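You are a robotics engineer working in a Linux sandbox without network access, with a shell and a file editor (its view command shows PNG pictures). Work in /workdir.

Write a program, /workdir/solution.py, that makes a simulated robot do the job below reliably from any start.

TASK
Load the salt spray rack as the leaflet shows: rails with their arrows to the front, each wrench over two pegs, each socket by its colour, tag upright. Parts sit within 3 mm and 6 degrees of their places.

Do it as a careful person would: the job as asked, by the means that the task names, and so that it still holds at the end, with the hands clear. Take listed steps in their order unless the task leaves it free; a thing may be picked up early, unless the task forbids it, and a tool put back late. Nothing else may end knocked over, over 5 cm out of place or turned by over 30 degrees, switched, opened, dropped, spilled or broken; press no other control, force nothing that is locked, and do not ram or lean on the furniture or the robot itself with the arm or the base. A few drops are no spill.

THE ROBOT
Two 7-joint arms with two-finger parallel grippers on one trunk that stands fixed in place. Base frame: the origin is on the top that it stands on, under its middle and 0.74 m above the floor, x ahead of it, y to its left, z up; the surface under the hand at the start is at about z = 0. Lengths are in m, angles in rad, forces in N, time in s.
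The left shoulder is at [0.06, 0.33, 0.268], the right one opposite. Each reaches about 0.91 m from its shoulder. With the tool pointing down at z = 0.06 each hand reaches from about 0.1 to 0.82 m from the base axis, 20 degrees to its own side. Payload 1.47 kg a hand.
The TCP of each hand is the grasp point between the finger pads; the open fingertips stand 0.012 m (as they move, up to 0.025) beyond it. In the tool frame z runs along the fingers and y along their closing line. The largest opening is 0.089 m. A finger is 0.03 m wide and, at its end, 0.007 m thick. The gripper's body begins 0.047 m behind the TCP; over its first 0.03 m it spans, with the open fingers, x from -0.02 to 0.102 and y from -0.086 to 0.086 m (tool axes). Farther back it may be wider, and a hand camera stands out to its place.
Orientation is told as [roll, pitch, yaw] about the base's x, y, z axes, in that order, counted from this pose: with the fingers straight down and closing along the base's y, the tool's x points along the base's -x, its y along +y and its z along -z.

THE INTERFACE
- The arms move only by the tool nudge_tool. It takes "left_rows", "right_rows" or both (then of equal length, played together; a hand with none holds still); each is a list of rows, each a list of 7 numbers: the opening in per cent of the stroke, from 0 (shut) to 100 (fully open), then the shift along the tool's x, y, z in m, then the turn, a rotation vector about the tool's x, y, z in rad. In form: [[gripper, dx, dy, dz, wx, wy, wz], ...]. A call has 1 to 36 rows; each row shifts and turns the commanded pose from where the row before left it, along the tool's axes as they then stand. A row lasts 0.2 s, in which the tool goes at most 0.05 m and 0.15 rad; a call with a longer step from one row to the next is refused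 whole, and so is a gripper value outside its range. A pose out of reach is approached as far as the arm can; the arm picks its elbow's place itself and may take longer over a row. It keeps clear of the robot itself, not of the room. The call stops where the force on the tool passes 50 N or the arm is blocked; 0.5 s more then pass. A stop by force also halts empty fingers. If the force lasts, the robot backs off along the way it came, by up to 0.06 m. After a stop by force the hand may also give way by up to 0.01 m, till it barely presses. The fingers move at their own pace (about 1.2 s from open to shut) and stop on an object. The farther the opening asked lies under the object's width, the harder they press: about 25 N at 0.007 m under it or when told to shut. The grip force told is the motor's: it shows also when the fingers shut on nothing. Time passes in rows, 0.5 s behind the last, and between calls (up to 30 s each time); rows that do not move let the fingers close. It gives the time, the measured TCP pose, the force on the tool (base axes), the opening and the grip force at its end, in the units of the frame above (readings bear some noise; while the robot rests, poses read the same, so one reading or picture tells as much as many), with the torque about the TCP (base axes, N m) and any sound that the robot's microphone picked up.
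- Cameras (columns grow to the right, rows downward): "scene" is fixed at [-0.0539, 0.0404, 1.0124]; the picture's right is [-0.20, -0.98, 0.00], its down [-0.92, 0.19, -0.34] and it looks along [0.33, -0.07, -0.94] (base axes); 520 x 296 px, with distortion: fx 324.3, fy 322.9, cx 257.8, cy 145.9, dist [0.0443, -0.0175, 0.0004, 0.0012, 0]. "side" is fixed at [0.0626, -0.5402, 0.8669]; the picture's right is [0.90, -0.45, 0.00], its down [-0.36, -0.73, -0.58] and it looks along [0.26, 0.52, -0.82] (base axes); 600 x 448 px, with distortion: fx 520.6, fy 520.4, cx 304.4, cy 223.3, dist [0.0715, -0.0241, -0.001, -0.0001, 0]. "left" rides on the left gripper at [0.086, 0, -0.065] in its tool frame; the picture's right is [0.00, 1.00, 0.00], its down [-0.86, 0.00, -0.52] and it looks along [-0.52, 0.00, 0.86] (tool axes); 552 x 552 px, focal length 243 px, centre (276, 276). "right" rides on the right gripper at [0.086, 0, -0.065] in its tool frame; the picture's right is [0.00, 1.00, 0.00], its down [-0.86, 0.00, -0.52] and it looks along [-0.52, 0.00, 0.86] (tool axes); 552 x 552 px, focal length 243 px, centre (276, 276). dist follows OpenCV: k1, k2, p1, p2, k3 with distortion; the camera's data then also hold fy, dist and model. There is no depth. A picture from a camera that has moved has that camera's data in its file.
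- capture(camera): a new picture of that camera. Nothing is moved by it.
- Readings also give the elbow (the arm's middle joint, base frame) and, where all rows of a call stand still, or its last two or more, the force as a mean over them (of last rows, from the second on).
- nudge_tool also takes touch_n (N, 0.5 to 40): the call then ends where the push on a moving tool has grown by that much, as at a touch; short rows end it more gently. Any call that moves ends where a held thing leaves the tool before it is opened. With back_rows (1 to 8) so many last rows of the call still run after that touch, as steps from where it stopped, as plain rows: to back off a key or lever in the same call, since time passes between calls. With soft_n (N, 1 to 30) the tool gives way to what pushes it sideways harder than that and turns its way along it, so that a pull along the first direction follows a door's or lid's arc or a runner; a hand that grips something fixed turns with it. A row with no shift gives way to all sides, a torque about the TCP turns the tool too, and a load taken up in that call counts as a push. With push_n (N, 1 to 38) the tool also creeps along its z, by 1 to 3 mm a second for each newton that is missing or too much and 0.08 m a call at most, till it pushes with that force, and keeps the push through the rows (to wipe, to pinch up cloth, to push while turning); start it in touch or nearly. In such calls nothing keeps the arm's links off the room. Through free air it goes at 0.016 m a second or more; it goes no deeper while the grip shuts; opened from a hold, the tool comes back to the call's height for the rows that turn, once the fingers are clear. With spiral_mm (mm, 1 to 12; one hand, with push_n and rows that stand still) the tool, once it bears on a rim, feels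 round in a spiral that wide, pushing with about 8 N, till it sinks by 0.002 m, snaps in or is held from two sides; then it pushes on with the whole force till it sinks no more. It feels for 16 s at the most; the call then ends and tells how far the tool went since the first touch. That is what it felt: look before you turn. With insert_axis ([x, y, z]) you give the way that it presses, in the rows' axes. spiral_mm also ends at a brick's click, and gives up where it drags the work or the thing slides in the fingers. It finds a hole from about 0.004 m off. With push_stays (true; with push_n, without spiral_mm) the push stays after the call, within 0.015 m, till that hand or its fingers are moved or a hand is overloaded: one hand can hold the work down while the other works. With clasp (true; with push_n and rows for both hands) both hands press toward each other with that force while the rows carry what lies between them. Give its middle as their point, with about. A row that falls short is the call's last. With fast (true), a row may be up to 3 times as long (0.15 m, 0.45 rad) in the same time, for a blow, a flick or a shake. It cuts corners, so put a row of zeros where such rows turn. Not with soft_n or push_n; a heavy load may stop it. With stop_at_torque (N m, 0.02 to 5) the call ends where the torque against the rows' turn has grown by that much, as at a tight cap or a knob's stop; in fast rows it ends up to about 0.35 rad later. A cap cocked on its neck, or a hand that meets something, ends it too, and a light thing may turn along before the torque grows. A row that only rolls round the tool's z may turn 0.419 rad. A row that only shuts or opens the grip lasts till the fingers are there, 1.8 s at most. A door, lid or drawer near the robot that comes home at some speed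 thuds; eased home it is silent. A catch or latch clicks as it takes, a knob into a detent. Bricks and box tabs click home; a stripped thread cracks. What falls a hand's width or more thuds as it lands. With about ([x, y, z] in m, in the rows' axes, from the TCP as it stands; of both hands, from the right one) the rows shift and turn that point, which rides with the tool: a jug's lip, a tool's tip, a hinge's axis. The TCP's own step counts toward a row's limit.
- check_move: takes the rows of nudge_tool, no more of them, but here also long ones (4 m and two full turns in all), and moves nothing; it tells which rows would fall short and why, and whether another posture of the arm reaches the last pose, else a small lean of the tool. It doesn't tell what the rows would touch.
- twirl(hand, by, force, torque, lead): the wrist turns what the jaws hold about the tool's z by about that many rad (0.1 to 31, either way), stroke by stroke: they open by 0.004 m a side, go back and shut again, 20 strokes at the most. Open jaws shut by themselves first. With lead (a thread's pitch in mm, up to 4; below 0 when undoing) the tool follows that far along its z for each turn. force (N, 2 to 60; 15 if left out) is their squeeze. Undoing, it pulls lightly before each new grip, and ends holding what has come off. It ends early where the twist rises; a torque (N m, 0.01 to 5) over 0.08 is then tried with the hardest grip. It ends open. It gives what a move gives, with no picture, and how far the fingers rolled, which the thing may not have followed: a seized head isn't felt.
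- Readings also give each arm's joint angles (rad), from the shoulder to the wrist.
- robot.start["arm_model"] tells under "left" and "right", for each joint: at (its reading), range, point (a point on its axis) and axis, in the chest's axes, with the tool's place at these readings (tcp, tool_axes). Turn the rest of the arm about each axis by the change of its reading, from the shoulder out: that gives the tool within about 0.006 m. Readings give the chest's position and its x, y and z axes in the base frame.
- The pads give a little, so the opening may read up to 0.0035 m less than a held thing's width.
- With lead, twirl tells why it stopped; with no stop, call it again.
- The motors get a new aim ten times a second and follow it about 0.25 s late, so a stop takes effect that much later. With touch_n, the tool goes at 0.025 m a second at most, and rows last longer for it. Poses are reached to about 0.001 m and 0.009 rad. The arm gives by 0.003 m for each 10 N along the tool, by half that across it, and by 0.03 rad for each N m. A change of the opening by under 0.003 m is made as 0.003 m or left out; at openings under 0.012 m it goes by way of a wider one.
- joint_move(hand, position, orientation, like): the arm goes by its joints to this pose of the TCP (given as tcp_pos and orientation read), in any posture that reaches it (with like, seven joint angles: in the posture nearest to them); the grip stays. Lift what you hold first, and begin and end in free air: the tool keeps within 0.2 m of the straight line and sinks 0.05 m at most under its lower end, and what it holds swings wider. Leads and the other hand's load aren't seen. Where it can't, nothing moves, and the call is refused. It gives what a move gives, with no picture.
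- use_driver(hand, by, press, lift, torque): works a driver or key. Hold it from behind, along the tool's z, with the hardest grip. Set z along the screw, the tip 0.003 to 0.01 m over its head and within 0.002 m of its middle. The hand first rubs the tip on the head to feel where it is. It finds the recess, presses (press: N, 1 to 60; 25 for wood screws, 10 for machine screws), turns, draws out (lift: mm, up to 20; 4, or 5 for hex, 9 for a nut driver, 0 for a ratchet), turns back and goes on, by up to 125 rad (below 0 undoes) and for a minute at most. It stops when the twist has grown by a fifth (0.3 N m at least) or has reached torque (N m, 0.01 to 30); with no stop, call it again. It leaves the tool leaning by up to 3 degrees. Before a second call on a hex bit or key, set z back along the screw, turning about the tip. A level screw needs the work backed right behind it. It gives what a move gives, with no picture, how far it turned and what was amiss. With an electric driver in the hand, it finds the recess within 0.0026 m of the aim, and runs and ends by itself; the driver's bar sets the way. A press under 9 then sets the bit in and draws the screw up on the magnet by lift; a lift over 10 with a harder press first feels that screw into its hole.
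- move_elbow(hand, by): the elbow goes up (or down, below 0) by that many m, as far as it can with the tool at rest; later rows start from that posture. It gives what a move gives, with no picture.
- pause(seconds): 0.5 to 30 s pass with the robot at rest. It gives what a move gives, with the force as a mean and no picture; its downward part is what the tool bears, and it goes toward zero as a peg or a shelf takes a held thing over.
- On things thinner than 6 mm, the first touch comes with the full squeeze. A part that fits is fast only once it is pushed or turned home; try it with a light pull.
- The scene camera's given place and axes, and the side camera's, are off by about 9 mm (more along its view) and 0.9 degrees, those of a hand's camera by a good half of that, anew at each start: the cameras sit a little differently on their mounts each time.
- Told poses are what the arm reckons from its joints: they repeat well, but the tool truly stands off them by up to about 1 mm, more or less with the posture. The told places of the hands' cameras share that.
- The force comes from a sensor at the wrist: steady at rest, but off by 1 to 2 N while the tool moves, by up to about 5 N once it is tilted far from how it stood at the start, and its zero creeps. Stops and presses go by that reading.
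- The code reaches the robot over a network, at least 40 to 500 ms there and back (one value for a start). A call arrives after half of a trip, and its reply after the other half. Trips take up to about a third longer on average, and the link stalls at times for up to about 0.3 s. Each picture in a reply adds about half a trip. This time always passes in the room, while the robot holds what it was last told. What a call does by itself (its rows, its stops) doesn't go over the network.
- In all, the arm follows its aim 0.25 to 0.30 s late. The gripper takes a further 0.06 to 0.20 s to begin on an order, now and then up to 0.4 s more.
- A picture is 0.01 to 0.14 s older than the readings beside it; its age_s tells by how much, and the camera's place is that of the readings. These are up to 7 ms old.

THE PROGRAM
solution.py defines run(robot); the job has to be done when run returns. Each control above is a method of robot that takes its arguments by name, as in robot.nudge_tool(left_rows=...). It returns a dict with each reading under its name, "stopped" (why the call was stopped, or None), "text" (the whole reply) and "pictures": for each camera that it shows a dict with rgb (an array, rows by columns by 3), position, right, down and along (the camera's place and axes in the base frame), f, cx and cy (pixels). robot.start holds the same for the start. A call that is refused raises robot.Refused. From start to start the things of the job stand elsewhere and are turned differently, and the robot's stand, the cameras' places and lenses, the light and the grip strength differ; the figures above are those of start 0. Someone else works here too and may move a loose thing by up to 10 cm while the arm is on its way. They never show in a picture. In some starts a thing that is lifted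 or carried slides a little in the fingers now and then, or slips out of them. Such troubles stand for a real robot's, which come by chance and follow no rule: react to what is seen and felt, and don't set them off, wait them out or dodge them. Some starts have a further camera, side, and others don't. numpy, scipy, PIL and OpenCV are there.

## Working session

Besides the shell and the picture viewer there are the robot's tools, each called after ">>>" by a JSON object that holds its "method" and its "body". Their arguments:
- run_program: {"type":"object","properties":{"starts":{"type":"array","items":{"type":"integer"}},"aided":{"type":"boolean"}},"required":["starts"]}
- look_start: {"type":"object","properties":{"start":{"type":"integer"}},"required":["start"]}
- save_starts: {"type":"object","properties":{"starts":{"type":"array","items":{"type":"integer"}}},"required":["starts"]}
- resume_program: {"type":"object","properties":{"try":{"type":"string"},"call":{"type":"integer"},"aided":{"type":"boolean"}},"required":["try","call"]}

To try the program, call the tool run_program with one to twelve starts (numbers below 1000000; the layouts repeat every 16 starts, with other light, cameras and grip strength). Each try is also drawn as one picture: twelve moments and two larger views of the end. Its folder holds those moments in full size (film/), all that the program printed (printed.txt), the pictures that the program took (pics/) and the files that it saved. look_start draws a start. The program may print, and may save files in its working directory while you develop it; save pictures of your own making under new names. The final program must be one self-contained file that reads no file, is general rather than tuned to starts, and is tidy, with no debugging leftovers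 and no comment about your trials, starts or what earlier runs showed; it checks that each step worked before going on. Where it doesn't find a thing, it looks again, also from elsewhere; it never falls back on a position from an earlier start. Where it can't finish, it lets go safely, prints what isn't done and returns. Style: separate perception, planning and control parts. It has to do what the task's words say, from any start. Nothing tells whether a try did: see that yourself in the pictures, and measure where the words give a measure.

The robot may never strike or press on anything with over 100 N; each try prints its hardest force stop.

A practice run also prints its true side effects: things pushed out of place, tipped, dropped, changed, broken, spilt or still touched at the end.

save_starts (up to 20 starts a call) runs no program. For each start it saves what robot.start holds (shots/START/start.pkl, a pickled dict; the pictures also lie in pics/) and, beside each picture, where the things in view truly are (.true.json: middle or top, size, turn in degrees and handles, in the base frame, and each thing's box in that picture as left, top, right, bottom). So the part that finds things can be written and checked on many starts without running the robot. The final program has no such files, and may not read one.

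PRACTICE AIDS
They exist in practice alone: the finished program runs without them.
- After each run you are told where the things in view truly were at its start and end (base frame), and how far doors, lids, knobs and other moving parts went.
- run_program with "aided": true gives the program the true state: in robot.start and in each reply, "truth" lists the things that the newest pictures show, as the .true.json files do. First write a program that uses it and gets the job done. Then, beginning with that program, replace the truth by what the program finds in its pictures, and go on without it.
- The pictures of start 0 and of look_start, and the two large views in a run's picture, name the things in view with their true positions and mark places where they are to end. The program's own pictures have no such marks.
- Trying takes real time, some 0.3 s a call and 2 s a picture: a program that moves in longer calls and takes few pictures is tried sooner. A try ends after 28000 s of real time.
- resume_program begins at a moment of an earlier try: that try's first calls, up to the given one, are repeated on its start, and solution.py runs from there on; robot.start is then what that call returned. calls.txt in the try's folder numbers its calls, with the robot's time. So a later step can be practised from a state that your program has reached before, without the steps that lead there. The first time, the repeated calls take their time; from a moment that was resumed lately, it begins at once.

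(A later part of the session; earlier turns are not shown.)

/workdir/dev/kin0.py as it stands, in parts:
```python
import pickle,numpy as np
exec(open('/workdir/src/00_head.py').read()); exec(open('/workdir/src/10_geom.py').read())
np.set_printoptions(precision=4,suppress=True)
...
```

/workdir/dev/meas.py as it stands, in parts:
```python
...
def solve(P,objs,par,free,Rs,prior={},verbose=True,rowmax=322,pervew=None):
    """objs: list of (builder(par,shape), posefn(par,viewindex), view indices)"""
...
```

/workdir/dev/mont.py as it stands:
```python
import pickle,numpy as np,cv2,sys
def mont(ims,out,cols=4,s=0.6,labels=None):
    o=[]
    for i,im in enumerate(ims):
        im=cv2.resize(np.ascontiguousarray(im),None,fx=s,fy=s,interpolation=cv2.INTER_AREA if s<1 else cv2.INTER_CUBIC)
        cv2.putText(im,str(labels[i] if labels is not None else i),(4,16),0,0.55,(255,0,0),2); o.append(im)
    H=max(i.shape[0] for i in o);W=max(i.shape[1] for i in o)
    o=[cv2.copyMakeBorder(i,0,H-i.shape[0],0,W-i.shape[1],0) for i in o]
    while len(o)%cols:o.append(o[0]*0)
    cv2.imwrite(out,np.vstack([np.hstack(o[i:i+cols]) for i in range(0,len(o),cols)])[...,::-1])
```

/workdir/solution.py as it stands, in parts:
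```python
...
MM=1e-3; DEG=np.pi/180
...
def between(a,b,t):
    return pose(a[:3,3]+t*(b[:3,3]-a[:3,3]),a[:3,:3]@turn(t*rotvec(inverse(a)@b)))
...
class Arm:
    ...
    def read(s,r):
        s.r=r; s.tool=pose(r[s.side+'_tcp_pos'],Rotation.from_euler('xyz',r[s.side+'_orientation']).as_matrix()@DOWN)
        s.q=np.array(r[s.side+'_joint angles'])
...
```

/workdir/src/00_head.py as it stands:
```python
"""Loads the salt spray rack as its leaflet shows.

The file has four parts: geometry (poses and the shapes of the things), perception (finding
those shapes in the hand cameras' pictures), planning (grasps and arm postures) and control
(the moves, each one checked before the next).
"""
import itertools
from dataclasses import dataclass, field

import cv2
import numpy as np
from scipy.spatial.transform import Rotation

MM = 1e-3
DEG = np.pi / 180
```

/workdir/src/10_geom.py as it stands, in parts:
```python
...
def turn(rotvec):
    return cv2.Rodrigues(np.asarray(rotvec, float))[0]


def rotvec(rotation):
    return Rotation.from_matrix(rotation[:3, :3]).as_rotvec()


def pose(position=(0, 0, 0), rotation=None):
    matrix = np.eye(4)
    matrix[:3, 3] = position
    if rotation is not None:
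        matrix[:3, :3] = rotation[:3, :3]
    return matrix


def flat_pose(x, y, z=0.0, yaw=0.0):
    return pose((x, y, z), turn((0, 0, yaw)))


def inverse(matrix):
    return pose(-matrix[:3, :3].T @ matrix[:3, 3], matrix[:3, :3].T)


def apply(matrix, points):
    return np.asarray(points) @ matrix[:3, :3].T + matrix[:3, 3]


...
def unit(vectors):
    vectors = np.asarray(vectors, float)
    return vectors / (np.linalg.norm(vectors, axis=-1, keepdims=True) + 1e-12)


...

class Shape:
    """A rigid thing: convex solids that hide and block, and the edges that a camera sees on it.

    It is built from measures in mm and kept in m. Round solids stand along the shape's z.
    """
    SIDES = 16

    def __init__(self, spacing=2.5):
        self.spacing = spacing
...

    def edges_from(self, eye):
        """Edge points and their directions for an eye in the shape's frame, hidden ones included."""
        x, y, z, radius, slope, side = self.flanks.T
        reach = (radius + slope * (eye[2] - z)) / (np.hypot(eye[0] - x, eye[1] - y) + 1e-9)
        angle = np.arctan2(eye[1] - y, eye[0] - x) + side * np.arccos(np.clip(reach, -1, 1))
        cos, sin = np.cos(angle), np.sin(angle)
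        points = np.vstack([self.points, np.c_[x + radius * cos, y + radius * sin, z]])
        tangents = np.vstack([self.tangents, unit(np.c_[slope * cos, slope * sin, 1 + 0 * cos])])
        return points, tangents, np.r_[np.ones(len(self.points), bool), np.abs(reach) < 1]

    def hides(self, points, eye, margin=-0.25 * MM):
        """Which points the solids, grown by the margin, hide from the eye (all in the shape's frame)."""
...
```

```bash
cd /workdir; python3 - <<'E'
s=open('src/10_geom.py').read()
i=s.index('class Shape:')
s=s[:i]+'''def between(a, b, share):
    return pose(a[:3, 3] + share * (b[:3, 3] - a[:3, 3]),
                a[:3, :3] @ turn(share * rotvec(inverse(a) @ b)))


class Shape:
    """A rigid thing: convex solids that hide and block, their painted skin, and their edges.

    It is built from measures in mm and kept in m. Round solids stand along the shape's z.
    """
    SIDES = 16

    def __init__(self, colour=None, spacing=2.5, grain=3.5):
        self.colour, self.spacing, self.grain = colour, spacing, grain
        self.points, self.tangents = np.zeros((0, 3)), np.zeros((0, 3))
        self.flanks = np.zeros((0, 6))      # x, y, z, radius, slope, side: outlines of round solids
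        self.planes = np.zeros((0, self.SIDES + 2, 4))
        self.spheres = np.zeros((0, 4))
        self.corners = np.zeros((0, 3))
        self.skin, self.paint = np.zeros((0, 3)), np.zeros(0, object)

    @staticmethod
    def steps(length, spacing, least=1):
        count = max(least, int(round(length / spacing)))
        return (np.arange(count) + 0.5) / count

    def edge(self, points, tangents):
        self.points = np.vstack([self.points, points * MM])
        self.tangents = np.vstack([self.tangents, np.broadcast_to(unit(tangents), points.shape)])

    def line(self, a, b):
        a, b = np.array(a, float), np.array(b, float)
        self.edge(a + self.steps(np.linalg.norm(b - a), self.spacing)[:, None] * (b - a), b - a)

    def outline(self, corners):
        for a, b in zip(corners, np.roll(corners, -1, axis=0)):
            self.line(a, b)

    def rectangle(self, x, y, z, width, depth):
        corners = np.array([(x + i * width / 2, y + j * depth / 2, z)
                            for i, j in ((-1, -1), (1, -1), (1, 1), (-1, 1))])
        self.outline(corners)
        return corners

    def circle(self, x, y, z, radius):
        angle = 2 * np.pi * self.steps(2 * np.pi * radius, self.spacing, 12)
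        cos, sin = np.cos(angle), np.sin(angle)
        self.edge(np.c_[x + radius * cos, y + radius * sin, z + 0 * cos], np.c_[-sin, cos, 0 * cos])

    def dots(self, points, colour):
        self.skin = np.vstack([self.skin, np.reshape(points, (-1, 3)) * MM])
        self.paint = np.r_[self.paint, [colour] * (len(self.skin) - len(self.paint))]

    def patch(self, corners, colour, grain=None):
        """Paints the face between four corners."""
        a, b, c, d = np.array(corners, float)
        across, along = (self.steps(np.linalg.norm(side), grain or self.grain) for side in (b - a, d - a))
        near, far = a + across[:, None] * (b - a), d + across[:, None] * (c - d)
        self.dots(near + along[:, None, None] * (far - near), colour)

    def hoop(self, x, y, z, radius, colour):
        """Paints a level circle."""
        angle = 2 * np.pi * self.steps(2 * np.pi * radius, self.grain)
        self.dots(np.c_[x + radius * np.cos(angle), y + radius * np.sin(angle), z + 0 * angle], colour)

    def scrape(self, x, y, z, width, depth):
        """Takes the paint off a level rectangle."""
        gone = (np.abs(self.skin / MM - (x, y, z)) < (width / 2, depth / 2, 0.7)).all(1)
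        self.paint[gone] = None

    def solid(self, foot, top):
        """Adds the convex solid between two level, counter-clockwise polygons."""
        foot, top = np.array(foot) * MM, np.array(top) * MM
        normals = unit(np.cross(np.roll(foot, -1, axis=0) - foot, top - foot))
        planes = np.tile([0, 0, 1, -top[0, 2]], (self.SIDES + 2, 1))
        planes[0] = 0, 0, -1, foot[0, 2]
        planes[2:2 + len(foot)] = np.c_[normals, -(normals * foot).sum(1)]
        corners = np.vstack([foot, top])
        middle = corners.mean(0)
        self.planes = np.concatenate([self.planes, planes[None]])
        self.spheres = np.vstack([self.spheres, [*middle, np.linalg.norm(corners - middle, axis=1).max()]])
        self.corners = np.vstack([self.corners, corners])

    def box(self, x, y, z0, z1, width, depth):
        foot, top = self.rectangle(x, y, z0, width, depth), self.rectangle(x, y, z1, width, depth)
        self.solid(foot, top)
        self.patch(top, self.colour)
        for k in range(4):
            self.line(foot[k], top[k])
            self.patch([foot[k - 1], foot[k], top[k], top[k - 1]], self.colour)

    def lathe(self, x, y, profile, bore=0.0, rims=(0, -1)):
        """Adds a round body from its (z, radius) profile; rims are the corners that show as edges."""
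        angle = 2 * np.pi * np.arange(self.SIDES) / self.SIDES
        rings = [np.c_[x + r * np.cos(angle), y + r * np.sin(angle), z + 0 * angle] for z, r in profile]
        for index in rims:
            self.circle(x, y, *profile[index])
        for (z0, r0), (z1, r1), foot, top in zip(profile, profile[1:], rings, rings[1:]):
            self.solid(foot, top)
            length = np.hypot(z1 - z0, r1 - r0)
            for t, side in itertools.product(self.steps(length, self.spacing), (-1, 1)):
                place = np.array([x, y, z0 + t * (z1 - z0), r0 + t * (r1 - r0)]) * MM
                self.flanks = np.vstack([self.flanks, [*place, (r1 - r0) / (z1 - z0), side]])
            for t in self.steps(length, self.grain):
                self.hoop(x, y, z0 + t * (z1 - z0), r0 + t * (r1 - r0), self.colour)
        height, radius = profile[-1]
        for t in self.steps(radius - bore, self.grain):
            self.hoop(x, y, height, bore + t * (radius - bore), self.colour)

'''+s[s.index('    def edges_from'):]
open('src/10_geom.py','w').write(s)
E
cat > src/20_things.py <<'E'


# ======================================================================================
# The things of the job (measures in mm) and their places on the rack
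# ======================================================================================

COLOURS = ('silver', 'black', 'gold', 'blue')           # of the sockets and the wrenches
PLATE = 14.0                                            # height of the rack's plate
SOCKET_PEGS = [(-112.0 + 48 * k, 85.2) for k in range(4)]
LABEL_Y = 63.3
RING, SLOT = (98.2, 78.3), (-113.3, 20.1)
RAIL_PLACE, RAIL_SPLAY = (75.2, -35.55), 15.9 * DEG     # of the right rail; the left one mirrors it
RAIL_PEGS = {'blue': (54.7, 3.35), 'gold': (18.25, 4.43), 'black': (-18.2, 5.5), 'silver': (-54.6, 6.55)}
# Half the length between the rings, their outer radius and thickness, both bores, the shaft's width.
WRENCHES = {'blue': (60.1, 8.2, 7.4, (4.3, 4.85), 7.5), 'gold': (70.1, 9.7, 8.0, (5.35, 5.9), 9.0),
            'black': (80.2, 11.2, 8.6, (6.45, 7.05), 10.3), 'silver': (90.1, 12.7, 9.2, (7.65, 8.15), 11.6)}


def peg(shape, x, y, z0, z1, radius):
    shape.lathe(x, y, [(z0, radius), (z1 - 2, radius), (z1, radius - 1.15)])


def rack_shape():
    shape = Shape('slate', spacing=3.5, grain=7)
    shape.box(0, 0, 0, 13.6, 275.3, 231.6)
    shape.colour, shape.spacing, shape.grain = 'white', 2.0, 3.0
    for (x, y), colour in zip(SOCKET_PEGS, ('white', 'black', 'gold', 'blue')):
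        peg(shape, x, y, PLATE, 34, 5.5)
        shape.scrape(x, LABEL_Y, PLATE, 44, 14)
        shape.patch(shape.rectangle(x, LABEL_Y, 14.3, 42, 12), colour, 4)
    for side, (x, y) in itertools.product((-1, 1), ((65.2, -0.45), (85.2, -70.65))):
        peg(shape, side * x, y, PLATE, 30, 4.0)
    shape.lathe(*RING, [(PLATE, 21), (30, 21)], bore=16.7)
    shape.circle(*RING, 30, 16.7)
    shape.box(*SLOT, PLATE, 26, 44, 16)
    shape.rectangle(*SLOT, 26, 38.1, 7.3)
    shape.scrape(*SLOT, 26, 39, 8)
    return shape


def rail_shape():
    shape = Shape('white')
    shape.box(0, 0, 0, 22, 22, 140)
    for y, radius in RAIL_PEGS.values():
        peg(shape, 0, y, 22, 36, radius)
    for y in (-36.45, 36.45):
        shape.scrape(0, y, 22, 11, 11)
        shape.circle(0, y, 22, 4.43)
    shape.scrape(0, 0, 22, 16, 17)
    shape.outline([(0, -7.7, 22), (7.2, 7.45, 22), (-7.2, 7.45, 22)])
    shape.patch([(-5.5, 6.5, 22), (5.5, 6.5, 22), (0, -5, 22), (0, -5, 22)], 'red', 2)
    return shape


def wrench_shape(colour):
    half, radius, thickness, bores, width = WRENCHES[colour]
    shape = Shape(colour, spacing=1.5, grain=3)
    for side, bore in zip((-1, 1), bores):
        shape.lathe(side * half, 0, [(-thickness / 2, radius - 0.2), (thickness / 2, radius - 0.3)], bore)
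        shape.circle(side * half, 0, thickness / 2, bore)
    shape.spacing = 4.0
    shape.box(0, 0, -2.5, 2.5, 2 * (half - radius + 1), width)
    return shape


def socket_shape(colour):
    shape = Shape(colour, spacing=1.5, grain=3)
    shape.lathe(0, 0, [(0, 11.2), (15, 11.2), (18, 12.7), (37.3, 12.7), (38, 12.1)], bore=10.7)
    return shape


def tag_shape():
    shape = Shape('gold', spacing=1.5, grain=3)
    shape.box(0, 0, 0, 46, 36, 4)
    return shape


def tube_shape():
    shape = Shape('white', spacing=2.0)
    shape.lathe(0, 0, [(0, 15), (75, 15)], bore=11.85)
    shape.circle(0, 0, 75, 11.85)
    return shape


def funnel_shape():
    shape = Shape('orange', spacing=2.0)
    shape.lathe(0, 0, [(0, 9.5), (1.5, 11), (15, 11)], bore=11, rims=(0,))
    shape.lathe(0, 0, [(15, 17.7), (20, 17.7), (34, 28), (46, 28)], bore=25.4, rims=(-1,))
    shape.circle(0, 0, 46, 25.4)
    return shape


def tag_holder_shape():
    shape = Shape('white')
    shape.box(0, 0, 0, 5.7, 52, 36)
    shape.box(0, 0, 5.7, 18, 44, 16)
    return shape


def funnel_holder_shape():
    shape = Shape('white')
    shape.lathe(0, 0, [(0, 26), (5, 26)], bore=16)
    shape.lathe(0, 0, [(5, 16), (24, 16)], bore=11.9)
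    shape.circle(0, 0, 24, 11.9)
    return shape


def wrench_rest_shape():
    shape = Shape('wood', spacing=3.5, grain=4)
    for side in (-1, 1):
        shape.box(0, side * 37.5, 0, 14, 170, 12)
        shape.box(side * 76, 0, 0, 7, 9, 63)
    return shape
E
cat > dev/lib.py <<'E'
import sys,pickle,glob,time,os; sys.path.insert(0,'/workdir/dev')
for _f in sorted(glob.glob('/workdir/src/*.py')): exec(compile(open(_f).read(),_f,'exec'))
from mont import mont
np.set_printoptions(precision=3,suppress=True,linewidth=170)
SURVEYS=sorted(glob.glob('/workdir/runs/01[01]_*/V.pkl'),key=lambda f:int(f.split('start')[1].split('/')[0])%16)
def truth_of(V):
    T={}
    for p in V:
        for t in p['truth'] or []: T[(t['name'],tuple(t['centre']))]=t
    return list(T.values())
def true_pose(t):
    z=0
    if 'wrench' in t['name'] and 'ring' in t['name']: z=0.0165
    if t['name']=='batch tag': z=0.006
    return flat_pose(*t['centre'][:2],z,t['yaw']*DEG)
E
cat > dev/col.py <<'E'
from lib import *
S={'rack base':rack_shape(),'peg rail':rail_shape(),'batch tag':tag_shape(),'collector tube':tube_shape(),'fog funnel':funnel_shape(),'wrench rest':wrench_rest_shape()}
for c in COLOURS: S[c+' ring wrench']=wrench_shape(c); S[c+' test socket']=socket_shape(c)
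D={}
for f in SURVEYS:
    V=pickle.load(open(f,'rb')); T=truth_of(V); line=[]
    for p in V:
        C=pose(p['position'],np.c_[p['right'],p['down'],p['along']])
        def pix(X):
            Y=apply(inverse(C),X); uv=Y[:,:2]/Y[:,2:]*p['f']+p['cx']; ok=(Y[:,2]>0.02)&(uv[:,0]>0)&(uv[:,0]<551)&(uv[:,1]>0)&(uv[:,1]<312)
            return p['rgb'][uv[ok,1].astype(int),uv[ok,0].astype(int)].astype(float)
        g=np.stack(np.meshgrid(np.arange(0.1,0.45,.01),np.arange(-.45,.6,.01),[0]),-1).reshape(-1,3)
        b=[t for t in T if t['name']=='rack base'][0]; g=g[(np.abs(apply(inverse(true_pose(b)),g))[:,:2]>(0.15,0.13)).any(1)]
        tb=pix(g); ref=np.median(tb,0); line.append('%d,%d,%d'%tuple(ref))
        if p['tag']!='survey': continue
        D.setdefault('table',[]).append(tb[::5]/ref)
        for t in T:
            if t['name'] not in S: continue
            s=S[t['name']]; P=true_pose(t); ok=~s.hides(s.skin,apply(inverse(P),C[:3,3]))
            for c in set(s.paint)-{None}:
                x=pix(apply(P,s.skin[ok&(s.paint==c)])); D.setdefault(t['name']+':'+c,[]).append(x[::max(1,len(x)//40)]/ref)
    print(f[14:26],' '.join(line[::2]+line[-1:]))
ims=[];lab=[]
for k in sorted(D):
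    x=np.log(np.vstack(D[k])+0.03); a=x[:,0]-x[:,2]; b=x[:,1]-(x[:,0]+x[:,2])/2; l=x.mean(1)
    print('%-28s'%k,'a',np.percentile(a,[10,25,50,75,90]).round(2),'b',np.percentile(b,[10,25,50,75,90]).round(2),'l',np.percentile(l,[10,25,50,75,90]).round(2))
E
cd dev; python3 col.py
```

```text
010_start0/V 175,166,138 171,164,138 175,168,141 149,140,120 164,157,130 192,182,155 201,191,162 192,183,156
011_start17/ 171,163,134 186,179,151 169,163,137 172,164,136 169,162,132 202,194,163 194,186,154 174,165,138
011_start18/ 150,142,119 166,157,135 195,184,157 153,144,120 163,154,129 189,187,170 181,180,162 180,179,161
011_start19/ 139,132,101 152,145,114 169,160,126 137,129,100 126,117,92 150,145,118 161,158,127 135,124,106
011_start20/ 147,139,107 159,152,120 170,163,129 156,148,115 134,127,97 161,153,122 162,155,124 145,138,110
011_start21/ 131,134,112 151,155,132 154,157,134 140,140,119 123,126,105 142,141,118 142,139,119 138,137,114
011_start22/ 141,136,112 166,160,135 156,150,126 135,130,107 163,156,128 192,182,152 208,197,164 194,185,154
011_start23/ 137,130,109 159,154,134 176,170,148 141,135,114 143,136,115 174,169,147 177,173,152 142,136,117
011_start24/ 169,156,132 170,159,135 173,161,136 153,142,117 137,127,103 204,185,152 180,163,135 200,183,152
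011_start25/ 158,148,115 179,167,134 169,158,127 156,146,115 131,122,94 175,161,126 173,159,125 155,143,112
010_start10/ 136,132,106 151,146,119 170,164,134 163,158,127 142,136,108 175,167,137 181,174,143 160,152,124
011_start27/ 150,146,128 164,163,145 170,168,149 180,176,155 158,155,137 176,173,157 160,159,144 163,162,146
011_start28/ 165,160,132 192,190,164 186,183,157 155,153,127 157,154,127 152,144,121 163,155,130 131,123,100
010_start13/ 153,156,138 152,156,141 173,177,159 128,130,114 152,157,136 151,147,124 142,137,116 148,142,121
011_start30/ 152,146,119 177,172,145 196,190,159 160,154,126 149,144,117 211,199,167 200,188,157 159,147,121
batch tag:gold               a [-0.09 -0.06  0.13  0.47  0.75] b [-0.02 -0.01  0.05  0.17  0.29] l [-0.5  -0.3  -0.14 -0.    0.09]
black ring wrench:black      a [-0.18 -0.12 -0.01  0.04  0.17] b [-0.06 -0.04 -0.01  0.    0.02] l [-1.48 -1.21 -0.73 -0.28 -0.09]
black test socket:black      a [-0.12 -0.03  0.    0.04  0.1 ] b [-0.04 -0.01  0.    0.02  0.04] l [-1.99 -1.52 -0.98 -0.23 -0.06]
blue ring wrench:blue        a [-0.73 -0.62 -0.37 -0.    0.07] b [-0.05 -0.03 -0.02 -0.    0.01] l [-0.63 -0.43 -0.23 -0.04  0.18]
blue test socket:blue        a [-0.73 -0.58 -0.31 -0.03  0.  ] b [-0.03 -0.01 -0.    0.01  0.03] l [-0.87 -0.64 -0.38 -0.1   0.04]
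collector tube:white         a [-0.13 -0.1  -0.06 -0.01  0.01] b [-0.01 -0.01  0.    0.01  0.02] l [-0.4  -0.27 -0.11  0.    0.08]
fog funnel:orange            a [0.03 0.16 0.76 1.32 1.93] b [-0.07 -0.05 -0.01  0.02  0.18] l [-1.18 -0.83 -0.56 -0.24 -0.07]
gold ring wrench:gold        a [0.02 0.14 0.51 0.85 1.11] b [-0.    0.02  0.17  0.29  0.39] l [-0.73 -0.46 -0.23 -0.01  0.19]
gold test socket:gold        a [-0.    0.03  0.49  1.04  1.52] b [-0.    0.01  0.13  0.32  0.5 ] l [-1.1  -0.75 -0.43 -0.14 -0.  ]
peg rail:red                 a [-0.11 -0.1  -0.04  0.47  0.94] b [-0.49 -0.26 -0.05 -0.03 -0.01] l [-0.65 -0.41  0.14  0.29  0.35]
peg rail:white               a [-0.12 -0.11 -0.07 -0.01  0.02] b [-0.03 -0.02 -0.01  0.    0.01] l [-0.5  -0.3  -0.01  0.23  0.32]
rack base:black              a [-0.21 -0.19 -0.17 -0.14 -0.11] b [-0.05 -0.04 -0.03 -0.02 -0.01] l [-0.97 -0.73 -0.28 -0.15 -0.01]
rack base:blue               a [-0.71 -0.64 -0.53 -0.22 -0.17] b [-0.04 -0.04 -0.03 -0.02 -0.01] l [-0.41 -0.27 -0.15 -0.06  0.01]
rack base:gold               a [-0.19 -0.13  0.42  0.7   0.83] b [-0.02 -0.01  0.11  0.22  0.26] l [-0.43 -0.29 -0.18 -0.1  -0.02]
rack base:slate              a [-0.21 -0.2  -0.18 -0.16 -0.04] b [-0.03 -0.02 -0.02 -0.01  0.  ] l [-0.42 -0.3  -0.22 -0.15 -0.08]
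rack base:white              a [-0.2  -0.18 -0.15 -0.11 -0.08] b [-0.03 -0.03 -0.02 -0.01  0.  ] l [-0.55 -0.41 -0.26 -0.01  0.34]
silver ring wrench:silver    a [-0.22 -0.18 -0.11  0.    0.04] b [-0.05 -0.03 -0.01  0.    0.02] l [-0.51 -0.33 -0.14  0.03  0.33]
silver test socket:silver    a [-0.15 -0.04  0.01  0.03  0.05] b [-0.02 -0.    0.01  0.03  0.04] l [-0.65 -0.43 -0.28 -0.13  0.02]
table                        a [-0.04 -0.01  0.    0.01  0.03] b [-0.01 -0.01  0.    0.01  0.01] l [-0.28 -0.08  0.03  0.08  0.13]
wrench rest:wood             a [-0.17  0.01  0.27  0.4   0.54] b [-0.04 -0.01  0.    0.02  0.07] l [-1.09 -0.65 -0.34 -0.16 -0.01]
```

```bash
cd /workdir; cat > src/25_hand.py <<'E'


# ======================================================================================
# The hand
# ======================================================================================

STROKE = 0.0889
DOWN = np.diag([-1.0, 1.0, -1.0])       # the tool's axes at roll, pitch and yaw 0


def tool_pose(position, yaw, lean=(0, 0, 0)):
    return pose(position, turn(lean) @ turn((0, 0, yaw)) @ DOWN)


def fingertip(gap):
    """How far the fingertips stand beyond the TCP: they swing forward as they close."""
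    return np.sqrt(0.055 ** 2 - (gap / 2 - 0.009) ** 2) - 0.030


def hand_boxes(gap):
    """Lower and upper corners of the boxes that make up the hand, in the tool's frame."""
    y, z = gap / 2 / MM, fingertip(gap) / MM
    finger = [(15, 6.5, 0, 42), (8.5, 12.5, 7, 42), (15, 19, 34, 54), (15, 36, 46, 66), (18, 52, 57, 90)]
    boxes = [((-half, low, z - top), (half, high, z - bottom))
             for half, out, bottom, top in finger for low, high in ((y, y + out), (-y - out, -y))]
    boxes += [((-27, -54, -60), (27, 54, -45)), ((-38, -54, -170), (38, 54, -60)),
              ((-60, -25, -125), (-30, 25, -80)), ((30, -15, -105), (75, 15, -76)),
              ((71, -15, -105), (109, 15, -61))]
    return np.array(boxes) * MM
E
cat > src/30_view.py <<'E'


# ======================================================================================
# Perception 1: pictures, and shapes fitted to their edges
# ======================================================================================

@dataclass
class Camera:
    """What is learnt about a hand camera: how it truly sits on its mount, and its colour cast."""
    correction: np.ndarray = field(default_factory=pose)
    tints: list = field(default_factory=list)


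class View:
    """One picture of a hand camera."""

    def __init__(self, picture, camera, tool, gap):
        self.camera, self.tool = camera, tool
        axes = np.c_[picture['right'], picture['down'], picture['along']]
        self.told = pose(picture['position'], Rotation.from_matrix(axes).as_matrix())
        self.focal, self.centre = picture['f'], np.array([picture['cx'], picture['cy']]) - 0.5
        self.image = cv2.GaussianBlur(np.asarray(picture['rgb'], np.float32), (0, 0), 0.7)
        self.free = self.beside_hand(gap)
        steps = np.linalg.norm(self.image[:, 1:] - self.image[:, :-1], axis=2)
        self.noise = np.median(steps[self.free[:, 1:] > 0]) + 0.3

    @property
    def pose(self):
        return self.told @ self.camera.correction

    @property
    def eye(self):
        return self.pose[:3, 3]

    def pixels(self, local):
        """Projects points given in the camera's frame."""
        return local[..., :2] / np.maximum(local[..., 2:], 1e-3) * self.focal + self.centre

    def project(self, points):
        return self.pixels(apply(inverse(self.pose), points))

    def beside_hand(self, gap):
        """The mask of the picture that the hand's own fingers and body leave free."""
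        mask = np.zeros(self.image.shape[:2], np.uint8)
        mask[3:-3, 3:-3] = 1
        to_camera = inverse(self.pose) @ self.tool
        for box in hand_boxes(gap)[:-4]:
            corners = apply(to_camera, list(itertools.product(*box.T)))
            hull = cv2.convexHull(self.pixels(corners).astype(np.int32))
            cv2.fillConvexPoly(mask, hull, 0)
            cv2.polylines(mask, [hull], True, 0, 7)
        return mask

    def shows(self, points, blockers=()):
        """Which points lie in the free part of the picture, with none of the bodies before them."""
        column, row = np.clip(np.rint(self.project(points)), 0, len(self.free) - 1).astype(int).T
        shown = self.free[row, column] > 0
        for body in blockers:
            if shown.any() and body.near_sight(points[shown], self.eye):
                local = inverse(body.pose)
                shown[shown] = ~body.shape.hides(apply(local, points[shown]), apply(local, self.eye), 0.4 * MM)
        return shown

    def crossings(self, pixels, normals, reach):
        """Offsets and strengths (0 to 1) of the edges that cross each normal within the reach."""
        offsets = np.arange(-reach - 1, reach + 1.1, 0.5)
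        lines = pixels[:, None] + offsets[:, None] * normals[:, None]
        sideways = normals[:, None, ::-1] * (1, -1)
        left, middle, right = (sample(self.image, lines + k * sideways) for k in (-1, 0, 1))
        profile = (left + middle + right) / 3
        slope = np.linalg.norm(profile[:, 2:] - profile[:, :-2], axis=2)
        aslant = np.linalg.norm(left - right, axis=2)[:, 2:-2] / 2
        before, here, after = slope[:, :-2], slope[:, 1:-1], slope[:, 2:]
        peak = (here > before) & (here >= after) & (here > 1.5 * self.noise)
        offsets = offsets[2:-2] + 0.25 * (before - after) / np.where(peak, before - 2 * here + after, -1)
        strength = here ** 2 / (here ** 2 + (3 * self.noise) ** 2 + 4 * aslant ** 2)
        return np.where(peak, offsets, 0), np.where(peak, strength, 0)


def sample(image, pixels, interpolation=cv2.INTER_CUBIC):
    pixels = np.asarray(pixels, np.float32)
    return cv2.remap(image, pixels[..., 0], pixels[..., 1], interpolation, borderMode=cv2.BORDER_REPLICATE)


@dataclass(eq=False)
class Body:
    """A shape at a place."""
    shape: Shape
    pose: np.ndarray

    def near_sight(self, points, eye):
        """Whether the body may stand between the eye and any of the points."""
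        centre = apply(self.pose, self.shape.middle) - eye
        rays = points - eye
        along = np.clip(rays @ centre / (rays ** 2).sum(1), 0, 1)
        return np.linalg.norm(centre - along[:, None] * rays, axis=1).min() < self.shape.radius


class Match:
    """A body's visible edges in one view, with the picture's edges that lie near them."""

    def __init__(self, body, view, reach, blockers=()):
        self.view = view
        eye = apply(inverse(body.pose), view.eye)
        points, tangents, real = body.shape.edges_from(eye)
        real[real] = view.shows(apply(body.pose, points[real]), blockers)
        real[real] = ~body.shape.hides(points[real], eye)
        self.points = apply(body.pose, points[real])
        self.size = len(self.points)
        if not self.size:
            return
        local = apply(inverse(view.pose), self.points)
        pixels = view.pixels(local)
        stride = view.project(apply(body.pose, points[real] + MM * tangents[real])) - pixels
        normals = unit(stride)[:, ::-1] * (1, -1)
        self.weight = np.minimum(1, np.linalg.norm(stride, axis=1) * body.shape.spacing / 2.5)
        self.offsets, self.strength = view.crossings(pixels, normals, reach)
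        slope = np.c_[normals, -(normals * local[:, :2]).sum(1) / local[:, 2]] * view.focal / local[:, 2:]
        self.slope = slope @ view.pose[:3, :3].T

    def rates(self, frame):
        """Pixels that each edge point moves across its edge as the body shifts and turns in a frame."""
        slope = self.slope @ frame[:3, :3]
        return np.c_[slope, np.cross(apply(inverse(frame), self.points), slope)]

    def pull(self, moved, blur):
        """Where the picture's edges draw the points, once they have moved so far, and how firmly."""
        near = self.strength * np.exp(-0.5 * ((self.offsets - moved[:, None]) / blur) ** 2)
        total = near.sum(1)
        return (near * self.offsets).sum(1) / (total + 1e-9), self.weight * total / (total + 0.25)

    def support(self):
        """The summed strength of the picture's edges that lie on the body's."""
        return self.weight @ (self.strength * np.exp(-0.5 * (self.offsets / 0.9) ** 2)).max(1)


def settle(matches, rates, slack, spent, reach):
    """The step of the unknowns that lays the matches on their edges, and the spread that is left.

    The unknowns are held within their slack, of which earlier steps have spent a part.
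    """
    step, prior = np.zeros(len(slack)), np.diag(1 / np.square(slack))
    for blur in np.geomspace(reach / 1.7, max(reach / 4, 0.6), 7):
        normal, drive = prior.copy(), -prior @ spent
        for match, rate in zip(matches, rates):
            goal, weight = match.pull(rate @ step, blur)
            normal += rate.T @ (rate * weight[:, None]) / blur ** 2
            drive += rate.T @ (weight * goal) / blur ** 2
        step = np.linalg.solve(normal, drive)
    return step, np.linalg.inv(normal)


def stepped(step):
    return pose(step[:3], turn(step[3:]))


def slack_of(shift, tilt, lift=None, spin=None):
    """Slack in mm and degrees: level shift, tilt, rise and turn about z."""
    lift, spin = shift if lift is None else lift, tilt if spin is None else spin
    return np.maximum(np.r_[np.array([shift, shift, lift]) * MM, np.array([tilt, tilt, spin]) * DEG], 1e-6)


def fit(body, views, slack, reaches=(4, 2.5, 2), blockers=(), axes=None):
    """The body, moved within the slack (along the given axes) to where the views show it."""
    spent = np.zeros(6)
    for reach in reaches:
        matches = [match for view in views if (match := Match(body, view, reach, blockers)).size]
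        frame = pose(apply(body.pose, body.shape.middle), axes)
        step, _ = settle(matches, [match.rates(frame) for match in matches], slack, spent, reach)
        body = Body(body.shape, frame @ stepped(step) @ inverse(frame) @ body.pose)
        spent += step
    return body


def calibrate(bodies, views, reaches):
    """Moves the bodies on the table and corrects the cameras' mounts until all views agree."""
    cameras = list({id(view.camera): view.camera for view in views}.values())
    groups = [*bodies, *cameras, *views]
    slack = np.concatenate([slack_of(20, 0, 0, 5)] * len(bodies) + [slack_of(5, 0.6)] * len(cameras)
                           + [slack_of(0.06, 0.005)] * len(views))
    column = {id(group): slice(6 * k, 6 * k + 6) for k, group in enumerate(groups)}
    for reach in reaches:
        matches, rates = [], []
        for body, view in itertools.product(bodies, views):
            match = Match(body, view, reach, [other for other in bodies if other is not body])
            if match.size:
                rate = np.zeros((match.size, len(slack)))
                rate[:, column[id(body)]] = match.rates(pose(body.pose[:3, 3]))
                rate[:, column[id(view)]] = rate[:, column[id(view.camera)]] = -match.rates(view.pose)
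                matches.append(match)
                rates.append(rate)
        step, _ = settle(matches, rates, slack, 0 * slack, reach)
        for body in bodies:
            own = step[column[id(body)]]
            body.pose = pose(body.pose[:3, 3] + own[:3], turn(own[3:]) @ body.pose[:3, :3])
        for camera in cameras:
            camera.correction = camera.correction @ stepped(step[column[id(camera)]])
E
python3 - <<'E'
s=open('/workdir/src/10_geom.py').read()
s=s.replace('''    @staticmethod
    def steps''','''    @cached_property
    def middle(self):
        return (self.corners.min(0) + self.corners.max(0)) / 2

    @cached_property
    def radius(self):
        return np.linalg.norm(self.corners - self.middle, axis=1).max()

    @staticmethod
    def steps''')
open('/workdir/src/10_geom.py','w').write(s)
s=open('/workdir/src/00_head.py').read()
s=s.replace("import dataclass, field\n","import dataclass, field\nfrom functools import cached_property\n")
open('/workdir/src/00_head.py','w').write(s)
E
cat >> dev/lib.py <<'E'
def load(f):
    V=pickle.load(open(f,'rb')); cams={'left':Camera(),'right':Camera()}
    views=[View(p,cams[p['side']],p['tool'],p['gap']) for p in V]
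    for v,p in zip(views,V): v.rgb=p['rgb']; v.tag=p['tag']; v.side=p['side']
    return views,cams,truth_of(V)
def overlay(view,bodies,z=2,box=None,blockers=None,mask=False):
    im=np.clip(view.rgb if hasattr(view,'rgb') else view.image,0,255).astype('u1').copy()
    if mask: im[view.free==0]=im[view.free==0]//2+(0,0,100)
    im=cv2.resize(im,None,fx=z,fy=z,interpolation=cv2.INTER_CUBIC); U=[]
    for b in bodies:
        m=Match(b,view,2,[o for o in (blockers if blockers is not None else bodies) if o is not b])
        if not m.size: continue
        uv=(view.project(m.points)+.5)*z-.5; U.append(uv)
        s=(m.strength*np.exp(-0.5*(m.offsets/0.9)**2)).max(1)
        for u,g in zip(uv,s): cv2.circle(im,(int(u[0]*16),int(u[1]*16)),12,(0,255,0) if g>0.4 else (255,0,255),-1,cv2.LINE_AA,4)
    if box=='auto' and U:
        U=np.vstack(U); a=np.maximum(U.min(0)-25,0).astype(int); b=(U.max(0)+25).astype(int); return im[a[1]:b[1],a[0]:b[0]]
    if box is not None and box!='auto': return im[box[1]*z:box[3]*z,box[0]*z:box[2]*z]
    return im
def v6(T): return np.r_[T[:3,3]/MM,rotvec(T)/DEG].round(2)
E
cat > dev/cal.py <<'E'
from lib import *
R=rack_shape(); out={}
for f in SURVEYS:
    views,cams,T=load(f); t=time.time()
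    t0=true_pose([t for t in T if t['name']=='rack base'][0]); b=Body(R,t0@flat_pose(0.003,-0.002,0,0.01))
    calibrate([b],[v for v in views if v.tag=='survey'],(10,6,3))
    c1={k:v6(c.correction) for k,c in cams.items()}
    calibrate([b],views,(6,3,2,2))
    ms=[Match(b,v,2) for v in views]
    print(f[14:26],'%.1fs'%(time.time()-t),v6(inverse(t0)@b.pose)[[0,1,5]],v6(cams['left'].correction),v6(cams['right'].correction),'sup',np.array([m.support()/m.weight.sum() for m in ms if m.size>50]).round(1).min(),'noise %.1f %.1f'%(views[0].noise,views[-1].noise))
    print('      survey only',c1['left'],c1['right'])
    out[f]=({k:c.correction for k,c in cams.items()},b.pose)
pickle.dump(out,open('cal.pkl','wb'))
mont([overlay(views[i],[b],1,mask=True) for i in (0,4,6,7,11,12)],'/workdir/v/a.png',3,0.9)
E
cd dev; python3 cal.py
```

```text
010_start0/V 1.3s [ 0.5  -0.15 -0.53] [ 2.88  4.51 -9.26  0.28  0.3   0.15] [-3.52 -5.62 -2.2   0.34  0.02  0.33] sup 0.6 noise 1.6 1.4
      survey only [ 2.83  5.16 -9.79  0.36  0.27  0.15] [-0.12 -5.26 -2.29  0.4  -0.21  0.34]
011_start17/ 1.3s [0.37 0.15 0.24] [ 3.41  1.09  4.58  0.39  0.05 -0.28] [ -0.16   1.47 -10.73  -0.01  -0.57  -0.46] sup 0.6 noise 1.5 2.0
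      survey only [ 2.26  1.95  5.38  0.57  0.2  -0.23] [ 2.    0.9  -9.78 -0.01 -0.86 -0.58]
011_start18/ 1.5s [-0.02 -0.44 -0.25] [ 2.09 -5.45 -4.05 -0.28  0.11  0.05] [-0.85 -0.45  0.81 -0.12  0.2  -0.01] sup 0.7 noise 1.4 1.9
      survey only [ 2.21 -5.52 -4.3  -0.3   0.09  0.04] [1.06 2.57 0.07 0.23 0.13 0.1 ]
011_start19/ 1.2s [-1.19  0.17  0.07] [-3.43 -0.15  2.23 -0.01  0.3  -0.12] [ 4.27 -1.44  2.02 -0.08 -0.05  0.  ] sup 0.6 noise 1.4 1.4
      survey only [-3.92  1.08  3.19  0.22  0.38 -0.09] [ 4.82 -3.15  2.18 -0.23 -0.15 -0.07]
011_start20/ 1.2s [-0.63 -0.49 -0.36] [-1.44 -1.55  6.24 -0.07 -0.39 -0.53] [-4.94 -2.03 -8.26  0.16  0.07  0.01] sup 0.6 noise 1.4 1.3
      survey only [-4.52  5.8  10.    1.26  0.07 -0.19] [-3.65 -2.8  -7.36  0.16 -0.01 -0.25]
011_start21/ 1.4s [0.48 0.05 0.39] [ 1.01  1.23 -7.56  0.1   0.85 -0.54] [-2.26  2.8  -4.1   0.   -0.03 -0.47] sup 0.7 noise 1.6 1.2
      survey only [ 0.26  2.1  -7.05  0.27  0.93 -0.49] [ 1.67  0.74 -2.42 -0.14 -0.51 -0.69]
011_start22/ 1.2s [-0.97 -0.94  0.06] [ 3.55  5.25 -0.4  -0.19  0.22  0.26] [-6.54 -3.28  4.71 -0.54  0.14  0.06] sup 0.7 noise 1.8 2.3
      survey only [ 3.82  5.81 -0.76 -0.13  0.2   0.19] [-8.9  -0.03  2.24 -0.21  0.72  0.33]
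011_start23/ 1.1s [ 0.94  0.72 -0.63] [ 8.34  6.49 -2.99 -0.49 -0.87 -0.49] [-2.07  6.39 -0.9   0.5  -0.25  0.34] sup 0.2 noise 2.1 1.2
      survey only [ 8.07  5.25 -7.19 -0.66 -1.19  0.04] [ 0.71  7.67 -0.41  0.24 -0.55  0.67]
011_start24/ 1.3s [-1.69 -0.35  0.05] [ 3.22  1.22 -4.2   0.29  0.24 -0.01] [ 0.37  0.43 -1.45 -0.08 -0.12  0.23] sup 0.5 noise 1.4 1.4
      survey only [ 2.72  2.15 -2.67  0.49  0.39 -0.12] [-2.29  3.64 -4.58  0.41  0.46  0.3 ]
011_start25/ 1.2s [ 0.18  0.75 -0.1 ] [ 3.84  3.17 -6.14  0.    0.23 -0.64] [-0.46 -2.56 12.49 -0.31  0.08  0.33] sup 0.7 noise 2.2 1.3
      survey only [ 3.44  4.38 -5.42  0.2   0.3  -0.68] [-2.71  0.53  8.02  0.08  0.58  0.45]
010_start10/ 1.3s [ 0.08 -0.85 -0.43] [-5.32  5.4   1.73 -0.35 -0.29 -0.25] [-1.77  4.41  0.32  0.38 -0.06 -0.42] sup 0.5 noise 1.7 1.4
      survey only [-6.02  6.52  2.49 -0.17 -0.2  -0.23] [-1.27  4.44 -1.66  0.22 -0.04 -0.25]
011_start27/ 1.2s [1.13 0.33 0.48] [-3.29 -1.09  4.27  0.15  0.06  0.35] [ 6.24  0.22 -0.98  0.24 -0.02 -0.32] sup 0.6 noise 1.6 1.2
      survey only [-3.09 -1.68  2.78  0.03  0.01  0.37] [ 9.84  2.13  0.75  0.51 -0.42 -0.35]
011_start28/ 1.5s [ 0.34  0.92 -0.01] [ 5.23  2.5  -2.52 -0.47  0.16 -0.15] [ 1.52  2.82  8.92  0.8   0.72 -0.4 ] sup 0.6 noise 1.6 2.1
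      survey only [ 5.36  2.6  -2.33 -0.42  0.15 -0.12] [-1.    4.06 12.06  1.08  0.29 -0.5 ]
010_start13/ 1.2s [0.93 0.31 0.25] [-3.17 -1.54 -7.47 -0.11  0.7  -0.38] [ 1.46  6.13  2.91 -0.39 -0.51  0.41] sup 0.6 noise 1.3 1.5
      survey only [-3.78 -1.84 -7.43 -0.13  0.79 -0.38] [ 3.31  8.01  4.44 -0.02 -0.78  0.35]
011_start30/ 1.5s [0.36 0.03 0.01] [ 3.16 -2.89 -5.64 -0.25 -0.07  0.05] [ 1.53  2.63 -4.21 -0.34 -0.11 -0.09] sup 0.7 noise 1.8 2.1
      survey only [ 2.93 -2.82 -5.58 -0.23 -0.05  0.1 ] [ 1.83  5.34 -6.1  -0.18  0.04  0.08]
```

View /workdir/v/a.png

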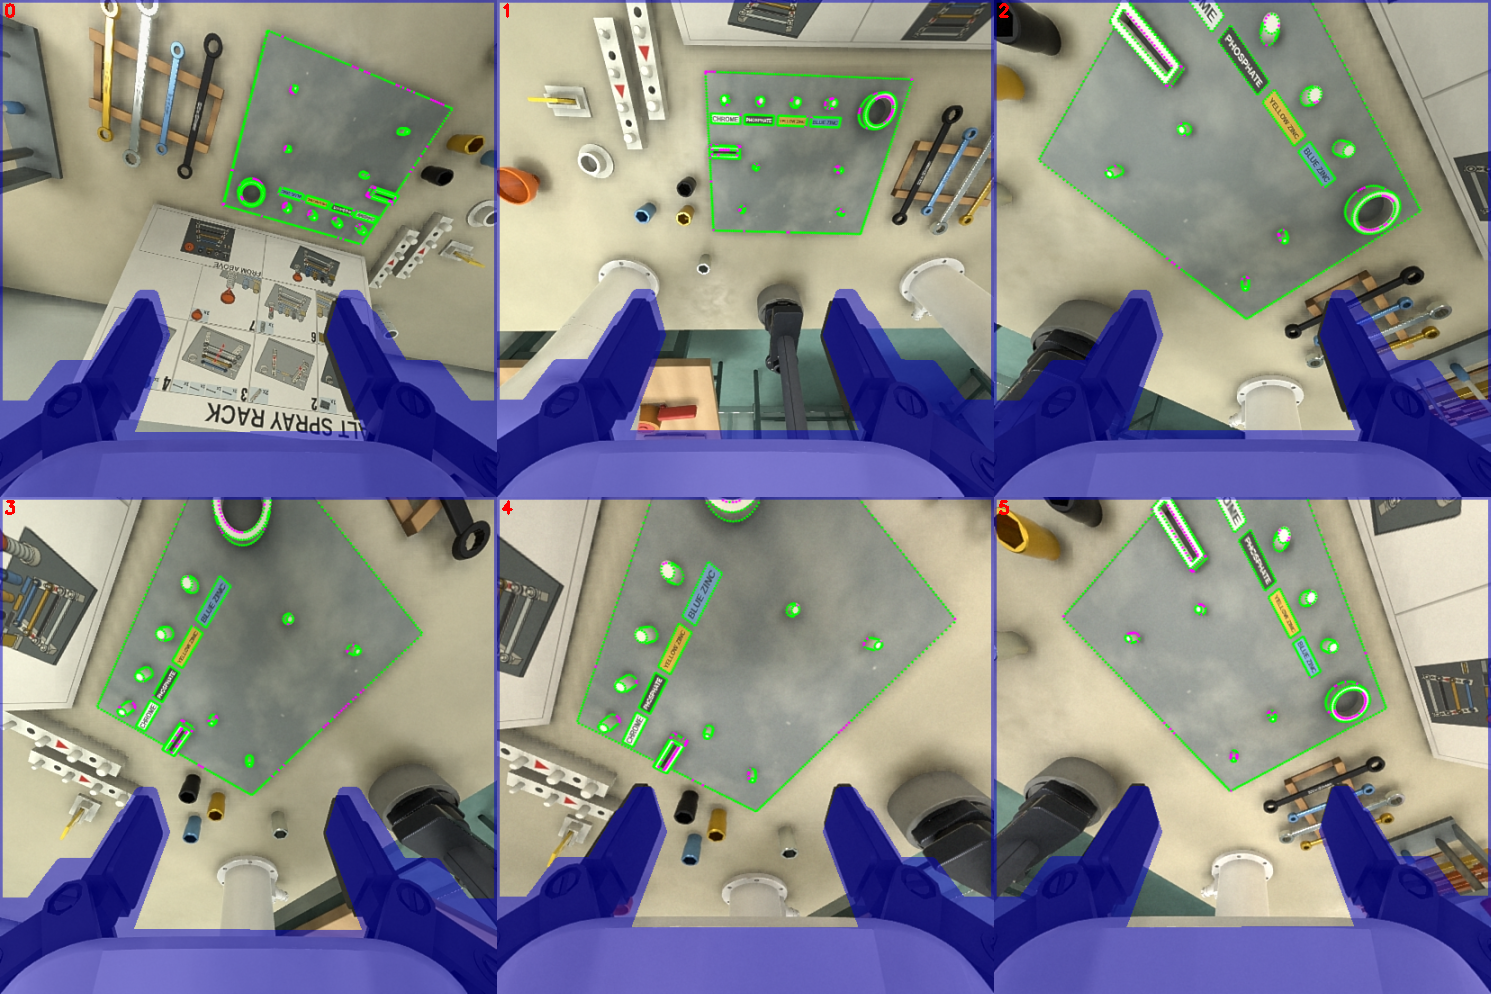

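```bash
cd /workdir/dev; cat > cal.py <<'E'
from lib import *
R=rack_shape(); out={}
for f in SURVEYS:
    views,cams,T=load(f); t=time.time()
    t0=true_pose([t for t in T if t['name']=='rack base'][0]); b=Body(R,t0@flat_pose(0.006,-0.005,0,0.02))
    calibrate([b],[v for v in views if v.tag=='survey'],(16,12,8,5,3))
    calibrate([b],views,(12,8,5,3,2,2))
    ms=[Match(b,v,2) for v in views]
    print(f[14:26],'%.1fs'%(time.time()-t),v6(inverse(t0)@b.pose)[[0,1,5]],v6(cams['left'].correction),v6(cams['right'].correction),'sup',np.array([m.support()/m.weight.sum() for m in ms if m.size>50]).round(1).min())
    e=np.array([v6(pose(bb.pose[:3,3]-b.pose[:3,3],bb.pose[:3,:3]@b.pose[:3,:3].T)) for v in views if v.tag=='calib' for bb in [fit(b,[v],slack_of(3,0.5))]])
    print('     per view rms',np.sqrt((e**2).mean(0)).round(2),'max',abs(e).max(0))
    out[f]=({k:c.correction for k,c in cams.items()},b.pose)
pickle.dump(out,open('cal.pkl','wb'))
E
python3 cal.py
```

```text
010_start0/V 2.3s [ 0.5  -0.15 -0.53] [ 2.88  4.51 -9.26  0.28  0.3   0.15] [-3.53 -5.62 -2.2   0.34  0.02  0.33] sup 0.6
     per view rms [0.36 0.52 0.13 0.1  0.09 0.03] max [0.57 0.72 0.18 0.15 0.13 0.04]
011_start17/ 2.3s [0.37 0.15 0.24] [ 3.41  1.09  4.58  0.39  0.05 -0.28] [ -0.16   1.47 -10.73  -0.01  -0.57  -0.46] sup 0.6
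     per view rms [0.19 0.19 0.09 0.1  0.07 0.01] max [0.29 0.26 0.16 0.14 0.11 0.01]
011_start18/ 2.4s [-0.02 -0.44 -0.25] [ 2.09 -5.45 -4.06 -0.28  0.11  0.05] [-0.85 -0.46  0.81 -0.13  0.2  -0.01] sup 0.7
     per view rms [0.12 0.14 0.21 0.14 0.08 0.11] max [0.22 0.22 0.36 0.29 0.17 0.21]
011_start19/ 2.2s [-1.19  0.17  0.07] [-3.43 -0.15  2.23 -0.01  0.3  -0.12] [ 4.27 -1.44  2.01 -0.08 -0.05  0.  ] sup 0.6
     per view rms [0.3  0.16 0.15 0.09 0.07 0.02] max [0.53 0.3  0.22 0.14 0.13 0.04]
011_start20/ 2.0s [-0.63 -0.49 -0.36] [-1.44 -1.55  6.24 -0.07 -0.39 -0.53] [-4.94 -2.03 -8.26  0.16  0.07  0.01] sup 0.6
     per view rms [0.3  0.25 0.21 0.05 0.08 0.01] max [0.44 0.35 0.33 0.1  0.11 0.03]
011_start21/ 2.2s [0.48 0.05 0.39] [ 1.01  1.23 -7.56  0.1   0.85 -0.54] [-2.26  2.8  -4.1   0.01 -0.03 -0.47] sup 0.7
     per view rms [0.07 0.11 0.13 0.08 0.03 0.02] max [0.13 0.16 0.16 0.13 0.05 0.03]
011_start22/ 2.1s [-0.97 -0.94  0.06] [ 3.55  5.25 -0.4  -0.19  0.22  0.26] [-6.54 -3.28  4.71 -0.55  0.14  0.06] sup 0.7
     per view rms [0.13 0.1  0.11 0.06 0.05 0.04] max [0.17 0.17 0.19 0.1  0.1  0.08]
011_start23/ 2.2s [-0.51  0.23 -0.33] [ 2.65  6.9   1.46 -0.62  0.03 -0.4 ] [-3.69  0.94 -3.75  0.13  0.02 -0.03] sup 0.5
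     per view rms [0.22 0.78 0.11 0.06 0.13 0.02] max [0.36 1.01 0.22 0.11 0.23 0.03]
011_start24/ 2.1s [-1.7  -0.35  0.05] [ 3.22  1.21 -4.2   0.29  0.24 -0.01] [ 0.37  0.43 -1.45 -0.08 -0.12  0.23] sup 0.5
     per view rms [0.68 0.76 0.47 0.18 0.16 0.07] max [1.01 1.36 0.69 0.34 0.24 0.09]
011_start25/ 2.1s [ 0.18  0.75 -0.1 ] [ 3.84  3.17 -6.14  0.    0.23 -0.64] [-0.46 -2.57 12.49 -0.31  0.08  0.33] sup 0.7
     per view rms [0.36 0.33 0.21 0.06 0.13 0.02] max [0.59 0.58 0.39 0.13 0.17 0.04]
010_start10/ 2.3s [ 0.1  -0.85 -0.43] [-5.32  5.41  1.73 -0.35 -0.29 -0.25] [-1.77  4.3   0.36  0.36 -0.06 -0.41] sup 0.5
     per view rms [0.24 1.02 0.61 0.21 0.3  0.05] max [0.41 1.92 1.23 0.41 0.43 0.1 ]
011_start27/ 1.5s [1.13 0.33 0.48] [-3.29 -1.09  4.27  0.15  0.06  0.35] [ 6.24  0.22 -0.98  0.24 -0.02 -0.32] sup 0.6
     per view rms [0.57 0.21 0.47 0.17 0.12 0.08] max [0.78 0.44 0.88 0.28 0.23 0.16]
011_start28/ 2.5s [ 0.34  0.92 -0.01] [ 5.23  2.49 -2.52 -0.47  0.16 -0.15] [ 1.52  2.82  8.92  0.8   0.72 -0.4 ] sup 0.6
     per view rms [0.14 0.08 0.08 0.05 0.06 0.03] max [0.26 0.14 0.15 0.08 0.08 0.05]
010_start13/ 2.1s [0.93 0.32 0.25] [-3.17 -1.54 -7.47 -0.11  0.7  -0.38] [ 1.46  6.13  2.91 -0.39 -0.51  0.41] sup 0.6
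     per view rms [0.18 0.49 0.15 0.05 0.1  0.02] max [0.33 0.59 0.28 0.09 0.16 0.04]
011_start30/ 2.3s [0.36 0.03 0.01] [ 3.16 -2.89 -5.63 -0.25 -0.07  0.05] [ 1.53  2.63 -4.21 -0.34 -0.11 -0.09] sup 0.7
     per view rms [0.23 0.15 0.07 0.04 0.12 0.02] max [0.31 0.23 0.12 0.06 0.19 0.03]
```

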